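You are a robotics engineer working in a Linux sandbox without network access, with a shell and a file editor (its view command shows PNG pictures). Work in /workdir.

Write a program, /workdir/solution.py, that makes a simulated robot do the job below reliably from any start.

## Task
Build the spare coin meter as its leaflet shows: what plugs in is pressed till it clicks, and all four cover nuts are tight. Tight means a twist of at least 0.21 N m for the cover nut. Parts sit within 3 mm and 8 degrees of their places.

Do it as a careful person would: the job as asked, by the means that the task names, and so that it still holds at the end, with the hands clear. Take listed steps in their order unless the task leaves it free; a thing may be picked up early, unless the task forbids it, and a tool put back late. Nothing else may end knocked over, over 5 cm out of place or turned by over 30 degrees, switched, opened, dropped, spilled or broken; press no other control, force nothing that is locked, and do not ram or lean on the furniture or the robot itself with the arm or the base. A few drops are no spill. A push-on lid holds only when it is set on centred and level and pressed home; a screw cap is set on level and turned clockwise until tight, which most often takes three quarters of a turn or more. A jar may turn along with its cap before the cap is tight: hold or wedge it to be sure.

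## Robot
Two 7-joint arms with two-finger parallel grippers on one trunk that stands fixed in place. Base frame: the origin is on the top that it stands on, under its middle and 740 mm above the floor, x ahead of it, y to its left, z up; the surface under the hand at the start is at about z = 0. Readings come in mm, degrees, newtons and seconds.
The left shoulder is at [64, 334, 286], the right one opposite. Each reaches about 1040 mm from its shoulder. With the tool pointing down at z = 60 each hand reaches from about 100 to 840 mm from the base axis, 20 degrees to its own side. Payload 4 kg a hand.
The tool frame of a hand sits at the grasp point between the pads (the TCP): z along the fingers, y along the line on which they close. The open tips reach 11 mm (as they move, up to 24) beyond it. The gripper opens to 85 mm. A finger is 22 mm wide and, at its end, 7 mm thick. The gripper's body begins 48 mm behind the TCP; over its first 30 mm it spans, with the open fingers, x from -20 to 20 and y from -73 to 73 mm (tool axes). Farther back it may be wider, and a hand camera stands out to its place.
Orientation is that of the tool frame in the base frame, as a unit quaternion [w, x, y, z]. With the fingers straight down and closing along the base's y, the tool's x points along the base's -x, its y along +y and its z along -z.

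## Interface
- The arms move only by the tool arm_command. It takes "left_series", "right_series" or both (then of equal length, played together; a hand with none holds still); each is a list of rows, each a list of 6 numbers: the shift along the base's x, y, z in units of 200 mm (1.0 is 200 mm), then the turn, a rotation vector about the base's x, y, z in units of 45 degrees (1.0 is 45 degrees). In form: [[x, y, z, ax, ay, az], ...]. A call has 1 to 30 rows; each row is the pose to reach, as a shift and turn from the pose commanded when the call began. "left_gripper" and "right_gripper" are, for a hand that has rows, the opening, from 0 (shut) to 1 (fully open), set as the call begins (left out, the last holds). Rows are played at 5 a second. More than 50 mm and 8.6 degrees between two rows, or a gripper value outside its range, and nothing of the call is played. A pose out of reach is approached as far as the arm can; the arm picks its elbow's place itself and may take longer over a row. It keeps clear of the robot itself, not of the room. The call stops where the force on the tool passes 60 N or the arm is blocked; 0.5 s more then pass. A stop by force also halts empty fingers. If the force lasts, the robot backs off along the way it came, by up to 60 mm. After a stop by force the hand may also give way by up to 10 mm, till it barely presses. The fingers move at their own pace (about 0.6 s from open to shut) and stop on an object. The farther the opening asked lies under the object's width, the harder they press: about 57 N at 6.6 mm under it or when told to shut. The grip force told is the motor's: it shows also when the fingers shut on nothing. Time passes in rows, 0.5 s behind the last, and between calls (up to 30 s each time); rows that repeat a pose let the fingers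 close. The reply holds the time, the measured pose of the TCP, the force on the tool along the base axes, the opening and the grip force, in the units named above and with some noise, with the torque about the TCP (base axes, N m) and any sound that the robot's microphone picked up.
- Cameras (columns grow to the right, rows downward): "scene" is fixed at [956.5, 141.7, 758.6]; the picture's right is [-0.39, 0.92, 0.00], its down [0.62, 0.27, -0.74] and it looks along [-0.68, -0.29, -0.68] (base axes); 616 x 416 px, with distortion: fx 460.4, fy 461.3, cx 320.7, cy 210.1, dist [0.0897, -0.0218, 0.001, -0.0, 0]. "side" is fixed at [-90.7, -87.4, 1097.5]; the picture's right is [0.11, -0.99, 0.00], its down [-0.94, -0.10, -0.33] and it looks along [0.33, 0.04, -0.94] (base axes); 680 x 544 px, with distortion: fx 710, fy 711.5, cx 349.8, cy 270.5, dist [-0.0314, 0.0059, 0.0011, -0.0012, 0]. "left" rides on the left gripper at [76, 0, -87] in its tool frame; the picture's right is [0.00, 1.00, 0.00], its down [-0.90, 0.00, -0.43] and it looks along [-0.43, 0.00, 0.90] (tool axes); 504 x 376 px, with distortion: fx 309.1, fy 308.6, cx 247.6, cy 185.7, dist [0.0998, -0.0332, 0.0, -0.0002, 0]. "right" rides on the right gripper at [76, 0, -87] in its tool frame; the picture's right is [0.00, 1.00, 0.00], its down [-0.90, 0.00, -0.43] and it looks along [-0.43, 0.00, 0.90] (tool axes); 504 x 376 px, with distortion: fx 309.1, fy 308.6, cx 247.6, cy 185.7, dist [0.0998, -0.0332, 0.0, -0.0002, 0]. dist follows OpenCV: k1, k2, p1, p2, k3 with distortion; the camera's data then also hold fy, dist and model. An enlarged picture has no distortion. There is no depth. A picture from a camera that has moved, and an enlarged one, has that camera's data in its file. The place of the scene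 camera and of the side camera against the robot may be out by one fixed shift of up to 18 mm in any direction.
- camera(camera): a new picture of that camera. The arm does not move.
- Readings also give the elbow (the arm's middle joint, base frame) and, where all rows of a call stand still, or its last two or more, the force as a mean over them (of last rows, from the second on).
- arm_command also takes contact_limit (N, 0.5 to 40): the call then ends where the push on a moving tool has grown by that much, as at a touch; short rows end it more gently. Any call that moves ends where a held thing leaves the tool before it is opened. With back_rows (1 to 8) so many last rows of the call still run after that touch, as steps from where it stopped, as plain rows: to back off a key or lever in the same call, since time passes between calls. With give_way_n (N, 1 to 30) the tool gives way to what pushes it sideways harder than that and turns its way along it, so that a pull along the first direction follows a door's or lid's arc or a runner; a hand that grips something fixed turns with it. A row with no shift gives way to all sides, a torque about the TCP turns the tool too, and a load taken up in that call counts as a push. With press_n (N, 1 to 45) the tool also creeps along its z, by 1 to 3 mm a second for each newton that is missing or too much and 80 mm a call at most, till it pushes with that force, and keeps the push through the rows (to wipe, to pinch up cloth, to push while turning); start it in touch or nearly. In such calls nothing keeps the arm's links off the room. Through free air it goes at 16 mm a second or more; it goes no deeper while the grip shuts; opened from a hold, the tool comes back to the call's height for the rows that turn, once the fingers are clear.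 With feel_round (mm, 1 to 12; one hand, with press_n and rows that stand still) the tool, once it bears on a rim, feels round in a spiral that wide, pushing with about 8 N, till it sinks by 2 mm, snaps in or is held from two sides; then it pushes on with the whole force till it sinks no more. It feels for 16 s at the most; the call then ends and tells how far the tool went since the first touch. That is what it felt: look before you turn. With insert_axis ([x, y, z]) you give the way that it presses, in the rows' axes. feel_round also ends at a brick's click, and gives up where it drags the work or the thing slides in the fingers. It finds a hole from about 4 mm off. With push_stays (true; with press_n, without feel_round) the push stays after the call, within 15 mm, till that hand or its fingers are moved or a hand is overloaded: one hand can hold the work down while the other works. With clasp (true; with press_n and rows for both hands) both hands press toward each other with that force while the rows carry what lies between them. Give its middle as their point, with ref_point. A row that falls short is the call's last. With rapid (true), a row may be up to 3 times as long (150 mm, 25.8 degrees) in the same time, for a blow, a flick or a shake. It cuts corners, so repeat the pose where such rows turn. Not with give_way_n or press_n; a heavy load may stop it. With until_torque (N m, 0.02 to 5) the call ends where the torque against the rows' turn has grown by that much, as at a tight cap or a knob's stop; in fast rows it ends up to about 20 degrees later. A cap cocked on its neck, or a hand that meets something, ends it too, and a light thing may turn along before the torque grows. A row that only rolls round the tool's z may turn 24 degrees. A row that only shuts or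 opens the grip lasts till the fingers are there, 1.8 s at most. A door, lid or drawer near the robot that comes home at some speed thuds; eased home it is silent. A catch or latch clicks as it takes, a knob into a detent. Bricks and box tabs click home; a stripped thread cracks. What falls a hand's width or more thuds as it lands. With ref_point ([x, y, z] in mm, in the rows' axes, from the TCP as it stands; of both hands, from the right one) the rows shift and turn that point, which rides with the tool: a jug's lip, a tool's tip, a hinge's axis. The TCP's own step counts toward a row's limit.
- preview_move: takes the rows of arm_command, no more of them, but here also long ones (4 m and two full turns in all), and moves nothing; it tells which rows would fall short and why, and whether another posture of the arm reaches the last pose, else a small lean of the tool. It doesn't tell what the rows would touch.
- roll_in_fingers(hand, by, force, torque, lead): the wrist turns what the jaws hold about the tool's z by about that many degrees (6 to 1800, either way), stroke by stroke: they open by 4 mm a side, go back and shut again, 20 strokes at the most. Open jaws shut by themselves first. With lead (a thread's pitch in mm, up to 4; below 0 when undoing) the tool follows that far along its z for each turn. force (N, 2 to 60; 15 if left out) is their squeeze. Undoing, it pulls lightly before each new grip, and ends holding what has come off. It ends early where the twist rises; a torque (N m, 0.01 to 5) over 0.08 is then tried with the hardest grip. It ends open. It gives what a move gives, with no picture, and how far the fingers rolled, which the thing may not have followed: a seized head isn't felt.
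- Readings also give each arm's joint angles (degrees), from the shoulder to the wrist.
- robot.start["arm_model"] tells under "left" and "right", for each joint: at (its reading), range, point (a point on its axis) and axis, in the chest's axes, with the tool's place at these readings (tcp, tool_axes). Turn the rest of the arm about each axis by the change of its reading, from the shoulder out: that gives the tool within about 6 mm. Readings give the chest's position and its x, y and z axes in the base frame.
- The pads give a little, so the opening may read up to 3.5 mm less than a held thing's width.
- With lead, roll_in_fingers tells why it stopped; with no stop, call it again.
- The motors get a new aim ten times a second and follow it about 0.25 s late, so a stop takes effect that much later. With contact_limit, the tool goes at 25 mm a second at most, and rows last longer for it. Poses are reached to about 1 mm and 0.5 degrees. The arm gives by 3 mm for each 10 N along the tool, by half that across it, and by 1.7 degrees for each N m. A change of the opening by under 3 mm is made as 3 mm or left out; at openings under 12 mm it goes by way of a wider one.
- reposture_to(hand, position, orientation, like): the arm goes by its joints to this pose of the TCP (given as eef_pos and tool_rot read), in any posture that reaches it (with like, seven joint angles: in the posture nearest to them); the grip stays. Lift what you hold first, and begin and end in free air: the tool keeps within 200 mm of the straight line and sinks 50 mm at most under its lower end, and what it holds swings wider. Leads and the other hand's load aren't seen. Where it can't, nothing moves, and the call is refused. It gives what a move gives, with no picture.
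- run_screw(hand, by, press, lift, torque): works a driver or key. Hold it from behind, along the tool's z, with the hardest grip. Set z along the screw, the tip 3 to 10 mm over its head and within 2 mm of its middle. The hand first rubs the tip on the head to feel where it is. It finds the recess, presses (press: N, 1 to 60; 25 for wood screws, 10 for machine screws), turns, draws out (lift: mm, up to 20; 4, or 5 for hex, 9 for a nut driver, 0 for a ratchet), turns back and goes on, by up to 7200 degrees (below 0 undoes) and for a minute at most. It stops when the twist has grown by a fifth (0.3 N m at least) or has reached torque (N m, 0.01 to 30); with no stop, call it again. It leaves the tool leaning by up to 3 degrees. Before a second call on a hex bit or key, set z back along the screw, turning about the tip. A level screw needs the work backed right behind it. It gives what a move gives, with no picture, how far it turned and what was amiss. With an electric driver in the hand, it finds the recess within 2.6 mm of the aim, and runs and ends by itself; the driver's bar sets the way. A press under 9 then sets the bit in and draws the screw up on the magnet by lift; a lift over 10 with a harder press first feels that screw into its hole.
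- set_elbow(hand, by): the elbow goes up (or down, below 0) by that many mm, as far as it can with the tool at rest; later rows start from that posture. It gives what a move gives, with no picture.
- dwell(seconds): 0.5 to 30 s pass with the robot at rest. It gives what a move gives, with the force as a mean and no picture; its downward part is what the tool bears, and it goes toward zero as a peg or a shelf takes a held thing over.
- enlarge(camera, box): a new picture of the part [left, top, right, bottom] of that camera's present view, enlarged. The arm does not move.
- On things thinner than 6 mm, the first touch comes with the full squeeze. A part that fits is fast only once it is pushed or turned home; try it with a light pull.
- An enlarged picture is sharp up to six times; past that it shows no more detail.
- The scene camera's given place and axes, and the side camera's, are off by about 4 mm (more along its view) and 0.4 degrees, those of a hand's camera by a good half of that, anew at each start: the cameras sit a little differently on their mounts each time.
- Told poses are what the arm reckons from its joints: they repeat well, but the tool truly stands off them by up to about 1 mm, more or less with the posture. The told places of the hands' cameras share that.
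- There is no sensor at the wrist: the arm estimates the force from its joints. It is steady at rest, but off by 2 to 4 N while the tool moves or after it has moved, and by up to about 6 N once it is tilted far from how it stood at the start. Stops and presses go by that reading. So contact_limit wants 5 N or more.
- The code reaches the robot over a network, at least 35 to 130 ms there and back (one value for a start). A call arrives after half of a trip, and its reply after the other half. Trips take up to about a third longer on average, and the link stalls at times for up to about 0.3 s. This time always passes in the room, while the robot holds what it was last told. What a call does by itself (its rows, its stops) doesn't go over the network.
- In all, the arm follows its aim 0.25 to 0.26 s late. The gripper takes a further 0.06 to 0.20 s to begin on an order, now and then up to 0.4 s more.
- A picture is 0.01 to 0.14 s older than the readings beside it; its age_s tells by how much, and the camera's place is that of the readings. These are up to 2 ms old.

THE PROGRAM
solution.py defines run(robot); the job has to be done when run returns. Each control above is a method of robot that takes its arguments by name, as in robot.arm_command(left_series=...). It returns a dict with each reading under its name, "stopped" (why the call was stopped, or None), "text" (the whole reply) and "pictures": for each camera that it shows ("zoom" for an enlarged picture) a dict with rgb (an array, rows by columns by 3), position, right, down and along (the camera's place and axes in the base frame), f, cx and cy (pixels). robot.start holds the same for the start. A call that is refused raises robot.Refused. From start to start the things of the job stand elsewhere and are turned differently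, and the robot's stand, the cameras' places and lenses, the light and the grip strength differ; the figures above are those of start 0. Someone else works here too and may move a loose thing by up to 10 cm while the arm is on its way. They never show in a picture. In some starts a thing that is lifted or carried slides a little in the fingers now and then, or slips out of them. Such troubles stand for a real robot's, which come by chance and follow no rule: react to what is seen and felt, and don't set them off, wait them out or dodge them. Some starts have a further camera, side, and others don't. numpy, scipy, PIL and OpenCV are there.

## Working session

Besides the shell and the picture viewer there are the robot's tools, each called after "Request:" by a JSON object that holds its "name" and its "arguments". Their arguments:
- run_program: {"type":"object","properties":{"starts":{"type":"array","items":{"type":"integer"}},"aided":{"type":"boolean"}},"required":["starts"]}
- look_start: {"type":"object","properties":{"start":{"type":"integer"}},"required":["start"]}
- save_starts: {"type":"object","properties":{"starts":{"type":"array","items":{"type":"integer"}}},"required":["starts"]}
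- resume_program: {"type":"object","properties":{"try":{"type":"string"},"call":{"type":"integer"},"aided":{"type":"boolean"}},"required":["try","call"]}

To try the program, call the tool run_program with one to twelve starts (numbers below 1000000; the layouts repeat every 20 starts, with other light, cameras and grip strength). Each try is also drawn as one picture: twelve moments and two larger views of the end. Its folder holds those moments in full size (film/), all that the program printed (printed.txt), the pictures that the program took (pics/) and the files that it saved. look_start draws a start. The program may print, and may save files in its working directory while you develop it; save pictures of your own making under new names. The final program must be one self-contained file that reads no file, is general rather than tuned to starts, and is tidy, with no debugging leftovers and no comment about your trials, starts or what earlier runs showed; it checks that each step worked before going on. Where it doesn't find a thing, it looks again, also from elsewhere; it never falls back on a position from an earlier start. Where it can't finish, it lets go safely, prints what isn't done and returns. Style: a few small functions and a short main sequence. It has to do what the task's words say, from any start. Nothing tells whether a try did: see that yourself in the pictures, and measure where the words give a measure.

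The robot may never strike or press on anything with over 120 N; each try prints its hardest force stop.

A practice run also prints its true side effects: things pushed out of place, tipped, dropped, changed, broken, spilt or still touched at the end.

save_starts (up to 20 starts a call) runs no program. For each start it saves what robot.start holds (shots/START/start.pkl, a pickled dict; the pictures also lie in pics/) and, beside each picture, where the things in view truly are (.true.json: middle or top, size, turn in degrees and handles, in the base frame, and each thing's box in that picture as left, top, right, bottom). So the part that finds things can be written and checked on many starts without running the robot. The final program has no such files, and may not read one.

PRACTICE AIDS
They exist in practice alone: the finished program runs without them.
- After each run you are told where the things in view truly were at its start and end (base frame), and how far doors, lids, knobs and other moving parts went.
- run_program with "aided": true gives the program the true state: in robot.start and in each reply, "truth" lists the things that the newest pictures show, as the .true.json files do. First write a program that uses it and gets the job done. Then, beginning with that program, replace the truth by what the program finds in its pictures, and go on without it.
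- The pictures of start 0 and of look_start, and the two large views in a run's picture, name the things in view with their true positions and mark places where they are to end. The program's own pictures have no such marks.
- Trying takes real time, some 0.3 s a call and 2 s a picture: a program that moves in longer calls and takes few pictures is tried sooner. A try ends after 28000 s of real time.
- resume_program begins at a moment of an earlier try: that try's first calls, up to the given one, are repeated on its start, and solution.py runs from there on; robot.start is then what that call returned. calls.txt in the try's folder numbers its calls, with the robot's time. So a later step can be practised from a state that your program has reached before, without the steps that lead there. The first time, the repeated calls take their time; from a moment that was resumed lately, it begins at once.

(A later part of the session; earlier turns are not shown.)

View /workdir/dev/m.png

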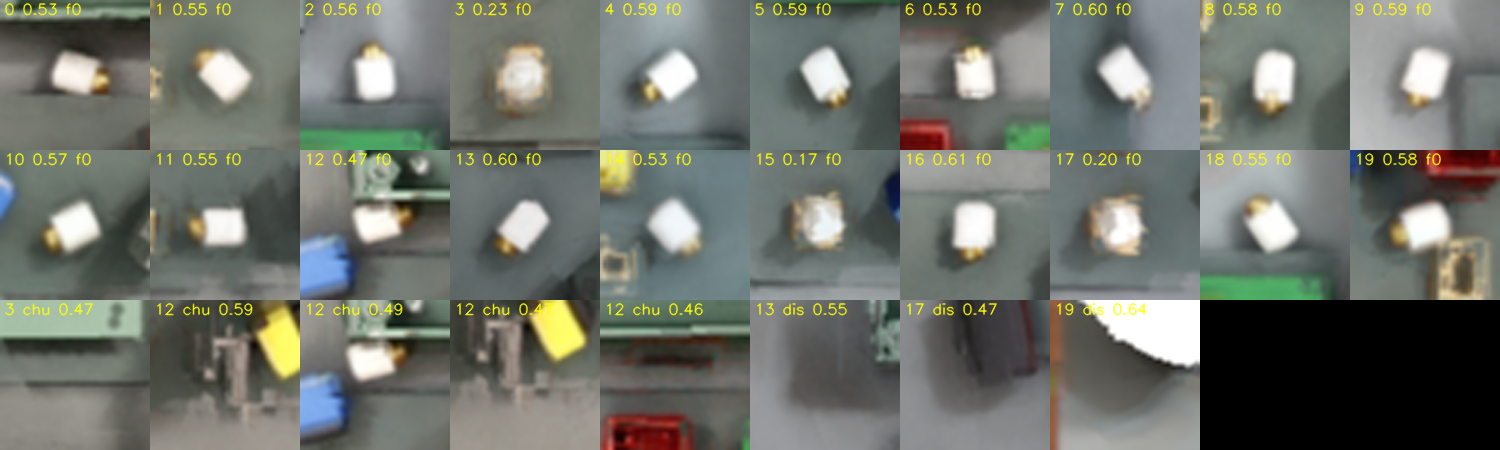

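```bash
cd /workdir && grep -n -A75 "===== sensor" runs/024_start3/printed.txt | grep -v -E "identify|large" | cut -c1-260 | head -90; ls runs/024_start3 | head; 
```

```text
152:[  1531 c1186 r1655] ===== sensor 5
153-[  1531 c1186 r1658] PICK sensor right [ 473.6 -206.7   36.7] lean 30 cost 16.0 width 28 opening 43 strain 0.7
154-[  1544 c1191 r1667] confirm sensor [0.2 0.4 0. ] [ 0. -0.  0.] #101 share 0.82 n 112 v1
155-[  1548 c1193 r1671]     arm_ r  [ 474.2 -205.6   36.4] F [-0.6, -0.7, 1.3] w 28.1 51.1 []
156-[  1550 c1195 r1673] hold [-1.8  0.   1.6] [ 0.  -0.2 -0. ] err [-2.   2.1 -1.6] tilt 90/90 yaw 24.5/24.0 #102 share 0.51 n 121 v1
157-[  1560 c1200 r1686] hold [-0.6  0.   5.7] [0.  0.3 0. ] err [-2.1  1.5 -2.6] tilt 1/1 yaw -150.1/-150.0 #103 share 0.51 n 123 v1
158-[  1564 c1202 r1690]     arm_ r {'press_n': 8} [193.5  23.1  32.8] F [-0.4, -4.4, 9.8] w 28.1 51.5 []
159-[  1567 c1204 r1693] LET GO opening 43 lean 60 ('sensor', array([180.6,  45.5,  11.9]))
160:[  1567 c1204 r1693] ===== sensor 5
161-[  1578 c1216 r1705] examine sensor right [ 1.1 -1.5  0.5] [  0.4  -0.9 179.6] err [-0.3  0.1 -1.6] tilt 0/0 yaw 29.5/-150.0 #104 share 0.71 n 412 v3
162-[  1578 c1216 r1707] PICK sensor right [181.6  44.1  35. ] lean 0 cost 3.2 width 16 opening 31 strain 0.4
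163-[  1590 c1221 r1715] confirm sensor [ 0.1 -0.2  0. ] [-0.  0.  0.] #105 share 0.74 n 95 v1
164-[  1594 c1223 r1718]     arm_ r  [181.8  43.6  34.3] F [-0.2, 0.0, 0.3] w 16.1 51.7 []
165-[  1596 c1225 r1721] hold [ 2.6  0.  -4.7] [ 0.  -0.4 -0. ] err [1.9 1.1 3.4] tilt 0/0 yaw 29.5/-150.0 #106 share 0.55 n 93 v1
166-[  1603 c1230 r1729] hold [-2.3  0.   4. ] [ 0.  -0.2  0. ] err [-0.5  0.2 -1. ] tilt 0/0 yaw 89.8/-90.0 #107 share 0.62 n 98 v1
167-[  1606 c1232 r1733]     arm_ r {'press_n': 8} [180.1  44.   34.4] F [-0.6, -2.2, 8.3] w 16.1 51.8 []
168-[  1610 c1234 r1736] LET GO opening 31 lean 0 ('sensor', array([180.1,  44.7,  13.2]))
169:[  1610 c1234 r1736] ===== sensor 5
170-[  1623 c1247 r1750] examine sensor right [-0.3 -0.4 -0.8] [0.7 0.1 0. ] err [-0.1 -0.9 -1.5] tilt 0/0 yaw 90.0/-90.0 #108 share 0.74 n 405 v3
171-[  1623 c1247 r1752] PICK sensor right [179.9  44.   35.1] lean 0 cost 3.2 width 16 opening 31 strain 0.3
172-[  1634 c1252 r1759] confirm sensor [0.  0.3 0. ] [-0.  -0.  -0.1] #109 share 0.81 n 108 v1
173-[  1638 c1254 r1763]     arm_ r  [179.9  44.3  35.1] F [1.0, 0.3, 0.2] w 16.1 51.4 []
174-[  1639 c1256 r1765] hold [-0.8  0.   0.8] [ 0.  -0.6  0. ] err [-0.1 -0.5 -2.2] tilt 0/0 yaw 90.3/-90.0 #110 share 0.55 n 102 v1
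175-[  1643 c1260 r1770] sight [ 0.1 -0.6  0.2] [-0.  0. -0.] #111 share 0.67 n 200 v1
176-[  1649 c1265 r1779] sight [0.1 0.  0.3] [-0.  0. -0.] #112 share 0.66 n 354 v2
177-[  1649 c1266 r1780] hold [ 1.7  0.  -3.2] [ 0.  -0.2  0. ] err [-0.3  1.2  1. ] tilt 0/0 yaw 86.7/-93.0 #113 share 0.54 n 87 v1
178-[  1654 c1270 r1785]     settled [ 0.3  0.3 -0.1] [0.3 0.3 0.2] [25.6, 65.6, -65.2, 84.6, 61.5, 69.2, -12.4]
179-[  1657 c1271 r1792]     arm_ r {'press_n': 45} [352.5 124.4  42. ] F [-2.3, -2.3, 44.9] w 16.1 51.3 ['heard: snap']
180-[  1658 c1272 r1795]     arm_ r {'press_n': 5} [352.5 124.4  42. ] F [0.1, 2.4, 7.3] w 16.1 52.0 []
181-[  1658 c1272 r1795] PRESS sensor proud 1.4 [-0.   1.7  1.4] [0.8 0.2 0.2] heard: snap
182-[  1662 c1274 r1799] LET GO opening 31 lean 1 ('sensor', array([352.5, 125.8,  21.8]))
183-[  1662 c1274 r1799] ===== chute 6
184-[  1662 c1274 r1803] PICK chute right [ 560.4 -198.9   27.6] lean 30 cost 16.2 width 40 opening 55 strain 0.9
185-[  1672 c1277 r1810]     repo r  [244.2 -55.1 379.8] F [0.6, 1.6, -1.9] w 30.7 0.1 []
186-[  1683 c1282 r1819] confirm chute [-0.4  0.   0. ] [-0.  0. -0.] #114 share 0.77 n 250 v1
187-[  1688 c1284 r1823]     arm_ r  [ 560.1 -199.2   28.1] F [-0.5, -0.9, -0.9] w 40.1 50.8 []
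188-[  1689 c1286 r1825] hold [ 0.1  0.  -0.5] [-0.   0.1  0. ] err [-0.7  0.3 -1.2] tilt 90/90 yaw 126.8/-53.0 #115 share 0.62 n 250 v1
189-[  1698 c1291 r1839] hold [-1.1 -0.   1.3] [-0.  -0.4  0. ] err [-2.   1.8 -1.7] tilt 0/0 yaw -150.0/30.0 #116 share 0.60 n 250 v1
190-[  1702 c1293 r1844]     arm_ r {'press_n': 8} [189.3  29.3  28.1] F [-0.8, -1.0, 8.4] w 40.1 51.4 []
191-[  1705 c1295 r1847] LET GO opening 55 lean 61 ('chute', array([180.2,  45. ,  17.3]))
192-[  1705 c1295 r1847] ===== chute 6
193-[  1717 c1307 r1859] examine chute right [ 1.2 -1.7  0.3] [  0.5  -0.3 179.7] err [-0.7 -0.5 -1.4] tilt 0/0 yaw 29.8/30.0 #117 share 0.65 n 901 v3
194-[  1717 c1307 r1861] PICK chute right [181.4  43.5  36. ] lean 0 cost 3.5 width 24 opening 39 strain 0.4
195-[  1729 c1312 r1869] confirm chute [ 0.2 -0.1 -0. ] [ 0. -0.  0.] #118 share 0.70 n 252 v1
196-[  1732 c1314 r1872]     arm_ r  [181.9  42.7  36.3] F [0.2, 0.6, -0.4] w 24.0 52.1 []
197-[  1734 c1316 r1875] hold [-0.6 -0.   0.8] [-0.   0.1  0. ] err [-1.2 -1.1 -2.9] tilt 0/0 yaw 29.8/30.0 #119 share 0.57 n 166 v1
198-[  1736 c1318 r1878]     arm_ r  [334.9 130.3 131.9] F [0.0, -0.1, -1.1] w 0.0 41.5 ['stopped in row 9 (right hand): the held thing left the tool; the commanded pose is now the measured one']
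199-chute: the chute slipped out of the fingers
215-[  2012 c1537 r2168] ===== chute 6
216-chute: there is no way to take hold of the chute
232-[  2298 c1763 r2454] ===== chute 6
233-chute: there is no way to take hold of the chute
calls.txt
film
film.png
fits.pkl
pics
printed.txt
solution.py
states.pkl
```

```bash
cd /workdir && grep -h -E "identify" runs/024_start*/printed.txt runs/019_start*/printed.txt | sed -E 's/.*identify //; s/\[[^]]*\] tilt [0-9]+ //' | awk '{k=$1; s="";for(i=1;i<=NF;i++){if($i=="share")s=$(i+1)"/"$(i+3)}; a[k]=a[k]" "s} END{for(k in a)print k":"a[k]}' | cut -c1-700; grep -h -E "confirm (cover|board|token|nut)" runs/024_start*/printed.txt | cut -c1-150;  grep -h -E "PRESS" runs/024_start*/printed.txt | cut -c1-150
```

```text
display: 0.59/680 0.64/569 0.58/680 0.66/587
NOTHING: 0.31/365 0.25/348 0.33/192 0.30/203 0.36/65 0.32/325 0.26/182 0.34/67 0.34/360 0.27/254 0.34/336 0.29/184 0.28/139 0.37/59 0.26/333 0.26/316 0.29/197 0.23/231 0.23/365 0.26/180 0.27/309 0.32/79 0.32/345 0.29/213 0.22/298 0.34/65 0.29/362 0.35/515 0.34/140 0.35/137 0.27/347 0.33/370 0.36/43 0.28/410 0.03/166 0.35/156 0.14/180 0.12/204 0.10/236 0.07/190 0.13/231 0.17/193 0.01/169 0.02/215 0.12/283 0.19/238 0.35/149 0.35/561 0.27/704 0.36/675 0.23/525 0.21/366 0.26/646 0.29/412 0.29/635 0.29/486 0.19/697 0.22/772 0.28/673 0.24/633 0.31/582 0.27/650 0.31/334 0.26/593 0.31/564 0.30/560 0.25/619 0.27/544 0.27/699 0.23/820 0.29/691 0.22/589 0.26/440 0.26/748 0.26/726 0.29/664 0.28/485 0.23
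cap: 0.59/175 0.58/176 0.61/172 0.68/175 0.64/175 0.61/176 0.58/177 0.57/175 0.73/167 0.65/153 0.78/171 0.68/178 0.77/159 0.73/179 0.64/167 0.63/161 0.71/172 0.69/174 0.66/169 0.62/167 0.76/181 0.66/176 0.78/161
chute: 0.42/881 0.59/839 0.54/721 0.59/728 0.68/678 0.59/753 0.58/839 0.72/806 0.70/785 0.39/143 0.38/463 0.68/827 0.58/881 0.58/729
relay: 0.70/431 0.70/403 0.72/419 0.65/403
nut: 0.52/525 0.61/527 0.60/527 0.65/522 0.60/519 0.61/529 0.58/521 0.63/529 0.36/366 0.37/72 0.38/214 0.36/321 0.46/193 0.38/168 0.73/530 0.73/528 0.63/512 0.62/545 0.67/546 0.62/528 0.67/526 0.47/520 0.56/529 0.73/536 0.62/514 0.72/525 0.61/529 0.71/555 0.74/526 0.61/519 0.77/526 0.73/537 0.54/513 0.62/529 0.65/529 0.67/567 0.74/527 0.60/515 0.71/530 0.78/523 0.61/510 0.71/566 0.63/528 0.73/527 0.57/514 0.64/543 0.68/565 0.57/530 0.52/516 0.78/526 0.72/528 0.70/567 0.60/529 0.59/513 0.61/532 0.76/525 0.68/517 0.74/541 0.69/566 0.60/531 0.71/526 0.63/516 0.66/530 0.68/535 0.72/539 0.60/512 0.56/526 0.60/522 0.63/527 0.67/526 0.79/526 0.75/527 0.70/509 0.65/543
mouthpiece: 0.64/654 0.75/655 0.66/670 0.66/627 0.64/654 0.67/656 0.62/655 0.79/654 0.68/656 0.71/649 0.73/650 0.67/649 0.66/650 0.67/638 0.65/649 0.64/649 0.68/654 0.69/638 0.75/638 0.63/638 0.58/650 0.68/654 0.77/656
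timer: 0.69/464 0.78/450 0.64/462 0.82/450
sensor: 0.60/370 0.70/380 0.68/396 0.63/376 0.66/369 0.67/381 0.66/369 0.63/394
fuse: 0.52/228 0.59/255 0.42/101 0.76/141 0.53/236
[   369 c276 r400] confirm board [ 0.5  0.3 -0.1] [ 0. -0. -0.] #22 share 0.68 n 1217 v1
[  1180 c877 r1454] confirm token box [0.2 0.2 0. ] [0.  0.1 0.2] #102 share 0.64 n 521 v1
[  1255 c940 r1534] confirm cover [ 1.  -0.3  0.1] [-0.  -0.5  0. ] #111 share 0.54 n 236 v1
[  1323 c989 r1600] confirm nut [0.5 0.4 0. ] [-0.  0.  0.] #116 share 0.79 n 182 v1
[  1543 c1030 r1956] confirm nut [0.3 0.3 0. ] [-0.  0.  0.] #122 share 0.80 n 182 v1
[  1773 c1075 r2362] confirm nut [-0. -0. -0.] [ 0. -0. -0.] #128 share 0.76 n 169 v1
[  1799 c1093 r2392] confirm nut [-0.8 -0.6  0. ] [-0.  0.  0.] #131 share 0.79 n 171 v1
[  1840 c1125 r2438] confirm nut [-0. -0.  0.] [-0.  0. -0.] #135 share 0.81 n 182 v1
[  2060 c1164 r2880] confirm nut [-0.  -0.3  0. ] [ 0. -0. -0.] #141 share 0.81 n 182 v1
[  2127 c1216 r2964] confirm nut [-0.1 -0.1  0. ] [-0. -0.  0.] #148 share 0.82 n 183 v1
[   334 c263 r359] confirm board [ 0.2  0.5 -0. ] [ 0. -0. -0.] #21 share 0.72 n 1199 v1
[   393 c296 r443] PRESS board proud 0.9 [ 0.5 -0.7  0.9] [-1.1 -0.3  0.6] 
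[   427 c323 r503] PRESS timer proud -1.7 [ 0.3 -0.6 -1.7] [ 0.4 -0.5 -0. ] heard: snap
[   460 c350 r557] PRESS relay proud -0.3 [ 0.6  0.2 -0.3] [-0.2  0.2  0.6] heard: snap
[   585 c437 r698] PRESS display proud -2.5 [-0.2 -0.2 -2.5] [0.4 0.7 1. ] heard: snap
[   963 c715 r1107] PRESS fuse proud -6.5 [-0.5 -0.  -6.5] [0.5 0.7 0.2] heard: snap
[   997 c743 r1163] PRESS sensor proud 11.0 [-0.3 -5.3 11. ] [2.  1.  0.1] 
[  1018 c751 r1220] PRESS sensor proud 16.9 [ 0.  -1.9 16.9] [ 5.1 -1.2 -2.6] 
[  1039 c759 r1276] PRESS sensor proud 15.2 [ 0.2 -4.1 15.2] [ 5.9 -0.6 -4. ] 
[  1126 c831 r1390] PRESS sensor proud -4.0 [ 0.4 -0.1 -4. ] [ 1.  -0.4 -0.2] heard: snap
[  1161 c858 r1436] PRESS chute proud -0.2 [ 0.2  0.6 -0.2] [ 1.4 -0.7  0.1] 
[  1203 c897 r1488] PRESS token box proud -0.2 [ 1.6 -0.8 -0.2] [ 0.4 -2.3  0.3] 
[  1271 c954 r1556] PRESS cover proud -0.1 [-0.1 -0.2 -0.1] [0.  0.  0.2] 
[  1342 c1008 r1623] PRESS nut proud 4.9 [-0.5  0.9  4.9] [ 1.7 -0.2 -0.1] 
[  1562 c1049 r1985] PRESS nut proud 5.7 [0.  0.8 5.7] [ 0.6 -1.3  0.7] 
[  1859 c1142 r2470] PRESS nut proud 7.2 [-0.4 -0.6  7.2] [ 0.1  0.1 -0.2] 
[  2147 c1235 r2998] PRESS nut proud 15.4 [-0.   0.1 15.4] [ 0.1 -0.1  0. ] 
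[   356 c282 r395] PRESS board proud 0.0 [0.  3.5 0. ] [-0.5 -0.1 -1.1] 
[   392 c309 r459] PRESS timer proud -2.9 [ 0.1 -0.4 -2.9] [ 0.7 -0.8  0.5] heard: snap
[   425 c336 r520] PRESS relay proud -3.2 [-0.4 -1.2 -3.2] [-0.1  0.1  0.2] heard: snap
[   585 c441 r692] PRESS display proud -1.9 [-0.4  0.7 -1.9] [ 0.1 -0.   0.1] heard: snap
[  1527 c1184 r1650] PRESS fuse proud -5.2 [-0.2 -1.4 -5.2] [-0.5  0.3  0.1] heard: snap
[  1658 c1272 r1795] PRESS sensor proud 1.4 [-0.   1.7  1.4] [0.8 0.2 0.2] heard: snap
```

```bash
cd /workdir && sed -n 92,163p runs/024_start1/printed.txt | grep -v -E "large|identify (nut|cap|mouth|chute|sensor)" | cut -c1-220; echo; sed -n 85,152p runs/024_start3/printed.txt | grep -v -E "large|identify (nut|cap|mouth|chute|sensor)" | cut -c1-220
```

```text
[   589 c439 r703] ===== fuse 4
[   589 c439 r705] PICK fuse right [ 351.2 -278.7   41. ] lean 33 cost 23.6 width 18 opening 33 strain 0.3
[   598 c444 r712] confirm fuse [-0.4 -1.2 -0. ] [0. 0. 0.] #50 share 0.75 n 63 v1
[   602 c446 r715]     arm_ r  [ 350.6 -280.1   40.8] F [-1.1, 2.3, 2.5] w 17.2 47.9 []
[   603 c448 r717] hold [-2.2 -0.   3.2] [-0.  -0.2 -0. ] err [-2.   4.1 -1.6] tilt 89/90 yaw 43.7/-135.0 #51 share 0.40 n 56 v1
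[   612 c453 r727] hold [-4.2  0.   1.5] [  0.  -11.8   0. ] err [ 2.   3.2 -9.5] tilt 12/1 yaw 150.2/-125.0 #52 share 0.50 n 64 v1
[   616 c455 r731]     arm_ r {'press_n': 8} [ 418.8 -357.2   33.2] F [1.5, 4.1, 4.7] w 17.2 47.9 []
[   619 c457 r734] LET GO opening 33 lean 72 ('fuse', array([ 434.9, -329.2,   13. ]))
[   619 c457 r734] ===== fuse 4
[   632 c469 r746] examine fuse right [0. 0. 0.] [-0.  0. -0.] err [-35.1  -1.2   4. ] tilt 0/90 yaw 150.2/153.0 #53 share 0.03 n 184 v3
fuse: the fuse is not where it was
[   872 c648 r987] identify fuse [ 469.6 -327.8    9. ] tilt 91 err [-0.4  0.2 -0. ] tilt 91/90 yaw 115.7/153.0 #65 share 0.59 n 255 v3
[   872 c648 r987] ===== fuse 4
[   888 c660 r1006] examine case right [ 1.2  0.1 -0.5] [-0.2  0.   0. ] err [-0.2  0.5 -1.2] tilt 0/0 yaw -91.6/-92.0 #66 share 0.51 n 7808 v3
[   888 c660 r1006] PICK fuse right [ 477.6 -314.9   27.6] lean 31 cost 21.9 width 18 opening 33 strain 0.7
[   896 c665 r1013] confirm fuse [-0.1  0.3 -0. ] [-0.  0. -0.] #67 share 0.69 n 62 v1
[   900 c667 r1017]     arm_ r  [ 477.7 -314.7   28.2] F [-1.5, 0.7, -0.6] w 18.1 47.6 []
[   902 c669 r1019] hold [-3.1  0.   4. ] [ 0.  -0.2  0. ] err [-2.9 -3.9 -1.8] tilt 91/90 yaw -31.8/153.0 #68 share 0.46 n 59 v1
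[   910 c674 r1030] hold [ 0.8 -0.  -0.8] [-0.  -0.1 -0. ] err [ 0.5  1.4 -4.2] tilt 0/1 yaw -30.1/63.0 #69 share 0.58 n 59 v1
[   914 c676 r1035]     arm_ r {'press_n': 8} [ 424.8 -347.5   28.4] F [2.2, 3.7, 6.8] w 18.1 47.7 []
[   917 c678 r1038] LET GO opening 33 lean 60 ('fuse', array([ 435.4, -329.2,    9.8]))
[   917 c678 r1038] ===== fuse 4
[   930 c690 r1051] examine fuse right [-1.4 -1.8  1.4] [-0.6  0.4  0.8] err [ 0.1  0.2 -2.8] tilt 1/0 yaw -28.9/63.0 #70 share 0.65 n 183 v3
[   930 c690 r1052] PICK fuse right [ 434.1 -330.5   34.1] lean 1 cost 8.4 width 18 opening 33 strain 0.3
[   938 c695 r1060] confirm fuse [ 0.1 -0.  -0. ] [ 0.  0. -0.] #71 share 0.82 n 59 v1
[   942 c697 r1064]     arm_ r  [ 434.6 -329.7   34.4] F [2.6, 0.7, 2.3] w 18.1 47.8 []
[   944 c699 r1066] hold [-2.4  0.   4. ] [ 0. -0.  0.] err [-2.4 -0.1 -5.8] tilt 1/0 yaw 94.5/63.0 #72 share 0.45 n 62 v1
[   949 c703 r1075] sight [ 0.4 -1.4 -0.2] [-0.  0. -0.] #73 share 0.64 n 522 v1
[   955 c708 r1085] sight [0.1 0.1 0.1] [-0. -0. -0.] #74 share 0.58 n 889 v2
[   955 c709 r1086] hold [ 1.4  0.  -2.4] [ 0. -0.  0.] err [ 1.1 -1.3 -3.9] tilt 0/1 yaw -136.7/-168.0 #75 share 0.34 n 61 v1
[   958 c713 r1094]     settled [-0.5  0.1  0.8] [-0.5 -0.1  0.4] [27.8, 71.4, -71.9, 70.6, 66.2, 80.7, 40.6]
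[   961 c714 r1102]     arm_ r {'press_n': 45} [395.9 153.3  48.8] F [-0.5, -2.5, 41.1] w 18.1 47.5 ['heard: snap']
[   963 c715 r1107]     arm_ r {'press_n': 5} [395.7 152.7  48.8] F [3.1, 1.9, 6.7] w 18.1 47.8 []
[   963 c715 r1107] PRESS fuse proud -6.5 [-0.5 -0.  -6.5] [0.5 0.7 0.2] heard: snap
[   966 c717 r1115] LET GO opening 27 lean 1 ('fuse', array([396.3, 151.9,  24. ]))
[   966 c717 r1115] ===== sensor 5
[   966 c717 r1117] PICK sensor right [ 300.2 -211.4   44.9] lean 0 cost 3.6 width 16 opening 31 strain 0.8
[   974 c722 r1124] confirm sensor [ 0.  -0.5  0. ] [-0. -0. -0.] #76 share 0.75 n 95 v1
[   978 c724 r1128]     arm_ r  [ 299.7 -212.3   44.7] F [0.5, 0.4, 0.7] w 16.0 47.8 []
[   979 c726 r1130] hold [-0.  -0.  -0.8] [-0.   0.3 -0. ] err [-0.3  0.1 -0.5] tilt 0/1 yaw -89.9/-90.0 #77 share 0.38 n 93 v1
[   983 c730 r1137] sight [-1.1  1.   0. ] [-0. -0.  0.] #78 share 0.44 n 203 v1
[   989 c735 r1146] sight [0.4 0.  0.4] [-0.  0.  0.] #79 share 0.49 n 362 v2
[   989 c736 r1147] hold [-4.8 -0.  -2.6] [ -0.  -12.6  -0. ] err [-0.8 -1.5  1.8] tilt 13/0 yaw -91.5/-91.0 #80 share 0.40 n 83 v1
[   992 c740 r1151]     settled [ 0.4 -0.   0. ] [ 0.2  0.1 -0. ] [19.1, 56.1, -62.6, 110.7, 69.3, 45.3, -28.8]
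[   996 c741 r1158]     arm_ r {'press_n': 45} [286.6  81.   47.3] F [-0.2, -1.6, 43.5] w 16.0 47.7 []
[   997 c742 r1162]     arm_ r {'press_n': 5} [286.2  77.6  45.3] F [0.5, 5.5, 5.0] w 16.0 47.5 []
[   997 c743 r1163] hold [ 0.7 -0.  -5.6] [-0.   0.2 -0. ] err [-0.1 -2.8  5.9] tilt 2/18 yaw -91.4/-92.0 #81 share 0.32 n 73 v1
[   997 c743 r1163] PRESS sensor proud 11.0 [-0.3 -5.3 11. ] [2.  1.  0.1] 
[   998 c745 r1167] hold [ 1.6 -0.  -2.4] [-0.  0. -0.] err [-0.  -1.3  8.8] tilt 2/18 yaw -91.5/-92.0 #82 share 0.35 n 71 v1
[  1002 c749 r1175]     settled [-0.1 -3.3  0.6] [-0.5  0.3  0.1] [19.8, 56.3, -61.1, 110.6, 68.7, 44.8, -28.1]
[  1018 c750 r1219]     arm_ r {'press_n': 45, 'feel_round': 3} [285.3  77.9  45.4] F [-0.5, 3.5, 4.0] w 16.0 47.9 ['the right tool went since the first touch: [-0.6, -1.9, -0.1]']
[  1018 c751 r1220] hold [ 1.6 -0.  -2.4] [-0. -0. -0.] err [-0.4 -1.2 11.7] tilt 5/21 yaw -94.1/-94.0 #83 share 0.46 n 71 v1
[  1018 c751 r1220] PRESS sensor proud 16.9 [ 0.  -1.9 16.9] [ 5.1 -1.2 -2.6] 
[  1019 c753 r1223] hold [-0. -0.  0.] [-0. -0. -0.] err [-0.4 -1.2 11.7] tilt 5/21 yaw -94.1/-94.0 #84 share 0.50 n 71 v1
[  1023 c757 r1233]     settled [ 0.2 -2.7  2. ] [-0.2  0.1  0.1] [20.1, 55.4, -59.6, 111.1, 68.5, 43.0, -28.1]
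[  1039 c758 r1275]     arm_ r {'press_n': 45, 'feel_round': 5} [285.6  74.8  43.5] F [6.0, -0.8, 7.9] w 16.0 47.9 ['the right tool went since the first touch: [-0.4, -4.2, -0.7]']
[  1039 c759 r1276] hold [ 0.7 -0.  -0. ] [-0.   0.1 -0. ] err [-0.  -1.6 10. ] tilt 6/21 yaw -95.6/-95.0 #85 share 0.53 n 72 v1
[  1039 c759 r1276] PRESS sensor proud 15.2 [ 0.2 -4.1 15.2] [ 5.9 -0.6 -4. ] 
[  1042 c761 r1282]     arm_ r {'press_n': 8} [285.6  74.8  43.5] F [3.0, -0.4, 7.9] w 16.0 47.8 []
[  1046 c763 r1286] LET GO opening 20 lean 18 ('sensor', array([286. ,  80.4,  36. ]))
[  1046 c763 r1286] ===== sensor 5

fuse: there is no way to take hold of the fuse
[   824 c632 r928] identify NOTHING ['fuse'] [ 79.5 529.5   4.5] #59 share 0.03 n 166 v3
[   850 c644 r951]     repo r  [225.1 -44.1 379.3] F [-0.9, 0.3, -0.8] w 85.2 0.0 []
[   856 c649 r958] identify NOTHING ['fuse'] [-39.  133.5   4.5] #60 share 0.35 n 156 v2
[   877 c665 r979] identify NOTHING ['fuse'] [321.  561.    4.5] #61 share 0.14 n 180 v3
[   907 c679 r1008] identify NOTHING ['fuse'] [-36.  403.5   4.5] #62 share 0.12 n 204 v3
[   924 c691 r1025] identify NOTHING ['fuse'] [-40.5 150.    4.5] #63 share 0.10 n 236 v3
[   943 c704 r1044] identify NOTHING ['fuse'] [-18.  556.5   4.5] #64 share 0.07 n 190 v3
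[   943 c704 r1044] ===== fuse 4
fuse: no fuse was found
[  1160 c886 r1283] identify NOTHING ['fuse'] [280.5 609.    4.5] #76 share 0.13 n 231 v3
[  1170 c898 r1295] identify NOTHING ['fuse'] [271.5 595.5   4.5] #77 share 0.17 n 193 v3
[  1183 c910 r1308] identify NOTHING ['fuse'] [157.5 609.    4.5] #78 share 0.01 n 169 v3
[  1196 c922 r1322] identify NOTHING ['fuse'] [156.  592.5   4.5] #79 share 0.02 n 215 v3
[  1212 c934 r1338] identify NOTHING ['fuse'] [-30.  465.    4.5] #80 share 0.12 n 283 v3
[  1224 c946 r1352] identify NOTHING ['fuse'] [243.  553.5   4.5] #81 share 0.19 n 238 v3
[  1224 c946 r1352] ===== fuse 4
fuse: no fuse was found
[  1464 c1135 r1584] identify NOTHING ['fuse'] [421.5 192.   39.7] #93 share 0.35 n 149 v3
[  1482 c1150 r1599] identify fuse [ 364.6 -220.1   19.8] tilt 0 err [-0.4 -0.1 -3.2] tilt 0/0 yaw 0.8/-90.0 #94 share 0.76 n 141 v3
[  1482 c1150 r1599] ===== fuse 4
[  1498 c1162 r1612] examine case right [-1.3 -0.4 -1.5] [-0.4  0.1 -0.1] err [-0.7  0.1 -2.4] tilt 0/0 yaw -93.0/-93.0 #95 share 0.51 n 7561 v3
[  1498 c1162 r1612] PICK fuse right [ 364.5 -220.2   42.7] lean 0 cost 8.4 width 18 opening 33 strain 0.2
[  1505 c1167 r1617] confirm fuse [ 0.2  0.2 -0. ] [-0.  0. -0.] #96 share 0.77 n 46 v1
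[  1509 c1169 r1620]     arm_ r  [ 364.4 -220.    43.1] F [1.9, 0.2, 0.5] w 17.5 51.6 []
[  1510 c1171 r1622] hold [-1.6  0.   1.6] [ 0. -0. -0.] err [-1.4 -0.3 -4.3] tilt 1/0 yaw 120.0/-90.0 #97 share 0.36 n 63 v1
[  1515 c1175 r1628] sight [0.1 0.4 0.2] [ 0. -0.  0.] #98 share 0.62 n 493 v1
[  1521 c1180 r1637] sight [-0.  -0.1  0.4] [ 0. -0. -0.] #99 share 0.60 n 853 v2
[  1521 c1181 r1638] hold [ 0.6  0.  -0.8] [ 0.  -0.1  0. ] err [-0.4 -0.5 -3.3] tilt 1/1 yaw -138.0/12.0 #100 share 0.35 n 62 v1
[  1523 c1182 r1640]     settled [ 0.2  0.1 -0.1] [ 0.  -0.1 -0.1] [32.4, 78.3, -77.6, 49.3, 73.0, 88.7, 51.8]
[  1526 c1183 r1646]     arm_ r {'press_n': 45} [463.  190.   48.5] F [-1.7, -2.9, 43.9] w 18.0 51.6 ['heard: snap']
[  1527 c1184 r1650]     arm_ r {'press_n': 5} [463.3 188.8  48.6] F [2.3, 4.2, 5.8] w 18.0 51.9 []
[  1527 c1184 r1650] PRESS fuse proud -5.2 [-0.2 -1.4 -5.2] [-0.5  0.3  0.1] heard: snap
[  1531 c1186 r1655] LET GO opening 27 lean 1 ('fuse', array([463.5, 188. ,  24.5]))
[  1531 c1186 r1655] ===== sensor 5
```

```bash
cd /workdir && cp -r src dev/src_v1 && ls runs/024_start3/pics | head -20; ls runs/024_start3/pics | wc -l; cat runs/024_start3/pics/$(ls runs/024_start3/pics | grep json | sed -n 12p) | head -40; sed -n 1,30p runs/024_start3/calls.txt | cut -c1-160
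```

```text
000_left.json
000_left.png
000_right.json
000_right.png
000_scene.json
000_scene.png
000_side.json
000_side.png
010_zoom.json
010_zoom.png
011_zoom.json
011_zoom.png
016_zoom.json
016_zoom.png
020_zoom.json
020_zoom.png
025_zoom.json
025_zoom.png
029_zoom.json
029_zoom.png
1464
{"position": [265.1, -185.2, 430.5], "right": [0.571, -0.8209, 0.004], "down": [-0.7206, -0.4989, 0.4816], "along": [-0.3934, -0.2779, -0.8764], "f": 318.4, "cx": 247.8, "cy": 185.9, "age_s": 0.03}1 0.2 s preview_move
2 6.8 s arm_command
3 8.6 s arm_command
4 9.4 s arm_command
5 9.5 s preview_move
6 15.5 s arm_command
7 16.2 s arm_command
8 16.3 s enlarge
9 16.4 s enlarge
10 17.5 s preview_move
11 19.9 s arm_command
12 20.6 s arm_command
13 20.7 s enlarge
14 20.8 s preview_move
15 22.9 s arm_command
16 23.7 s arm_command
17 23.8 s enlarge
18 23.9 s preview_move
19 25.7 s arm_command
20 26.7 s arm_command
21 26.8 s enlarge
22 26.9 s preview_move
23 28.6 s arm_command
24 29.4 s arm_command
25 29.5 s enlarge
26 29.6 s preview_move
27 31.4 s arm_command
28 32.2 s arm_command
29 32.3 s enlarge
30 32.4 s preview_move
```

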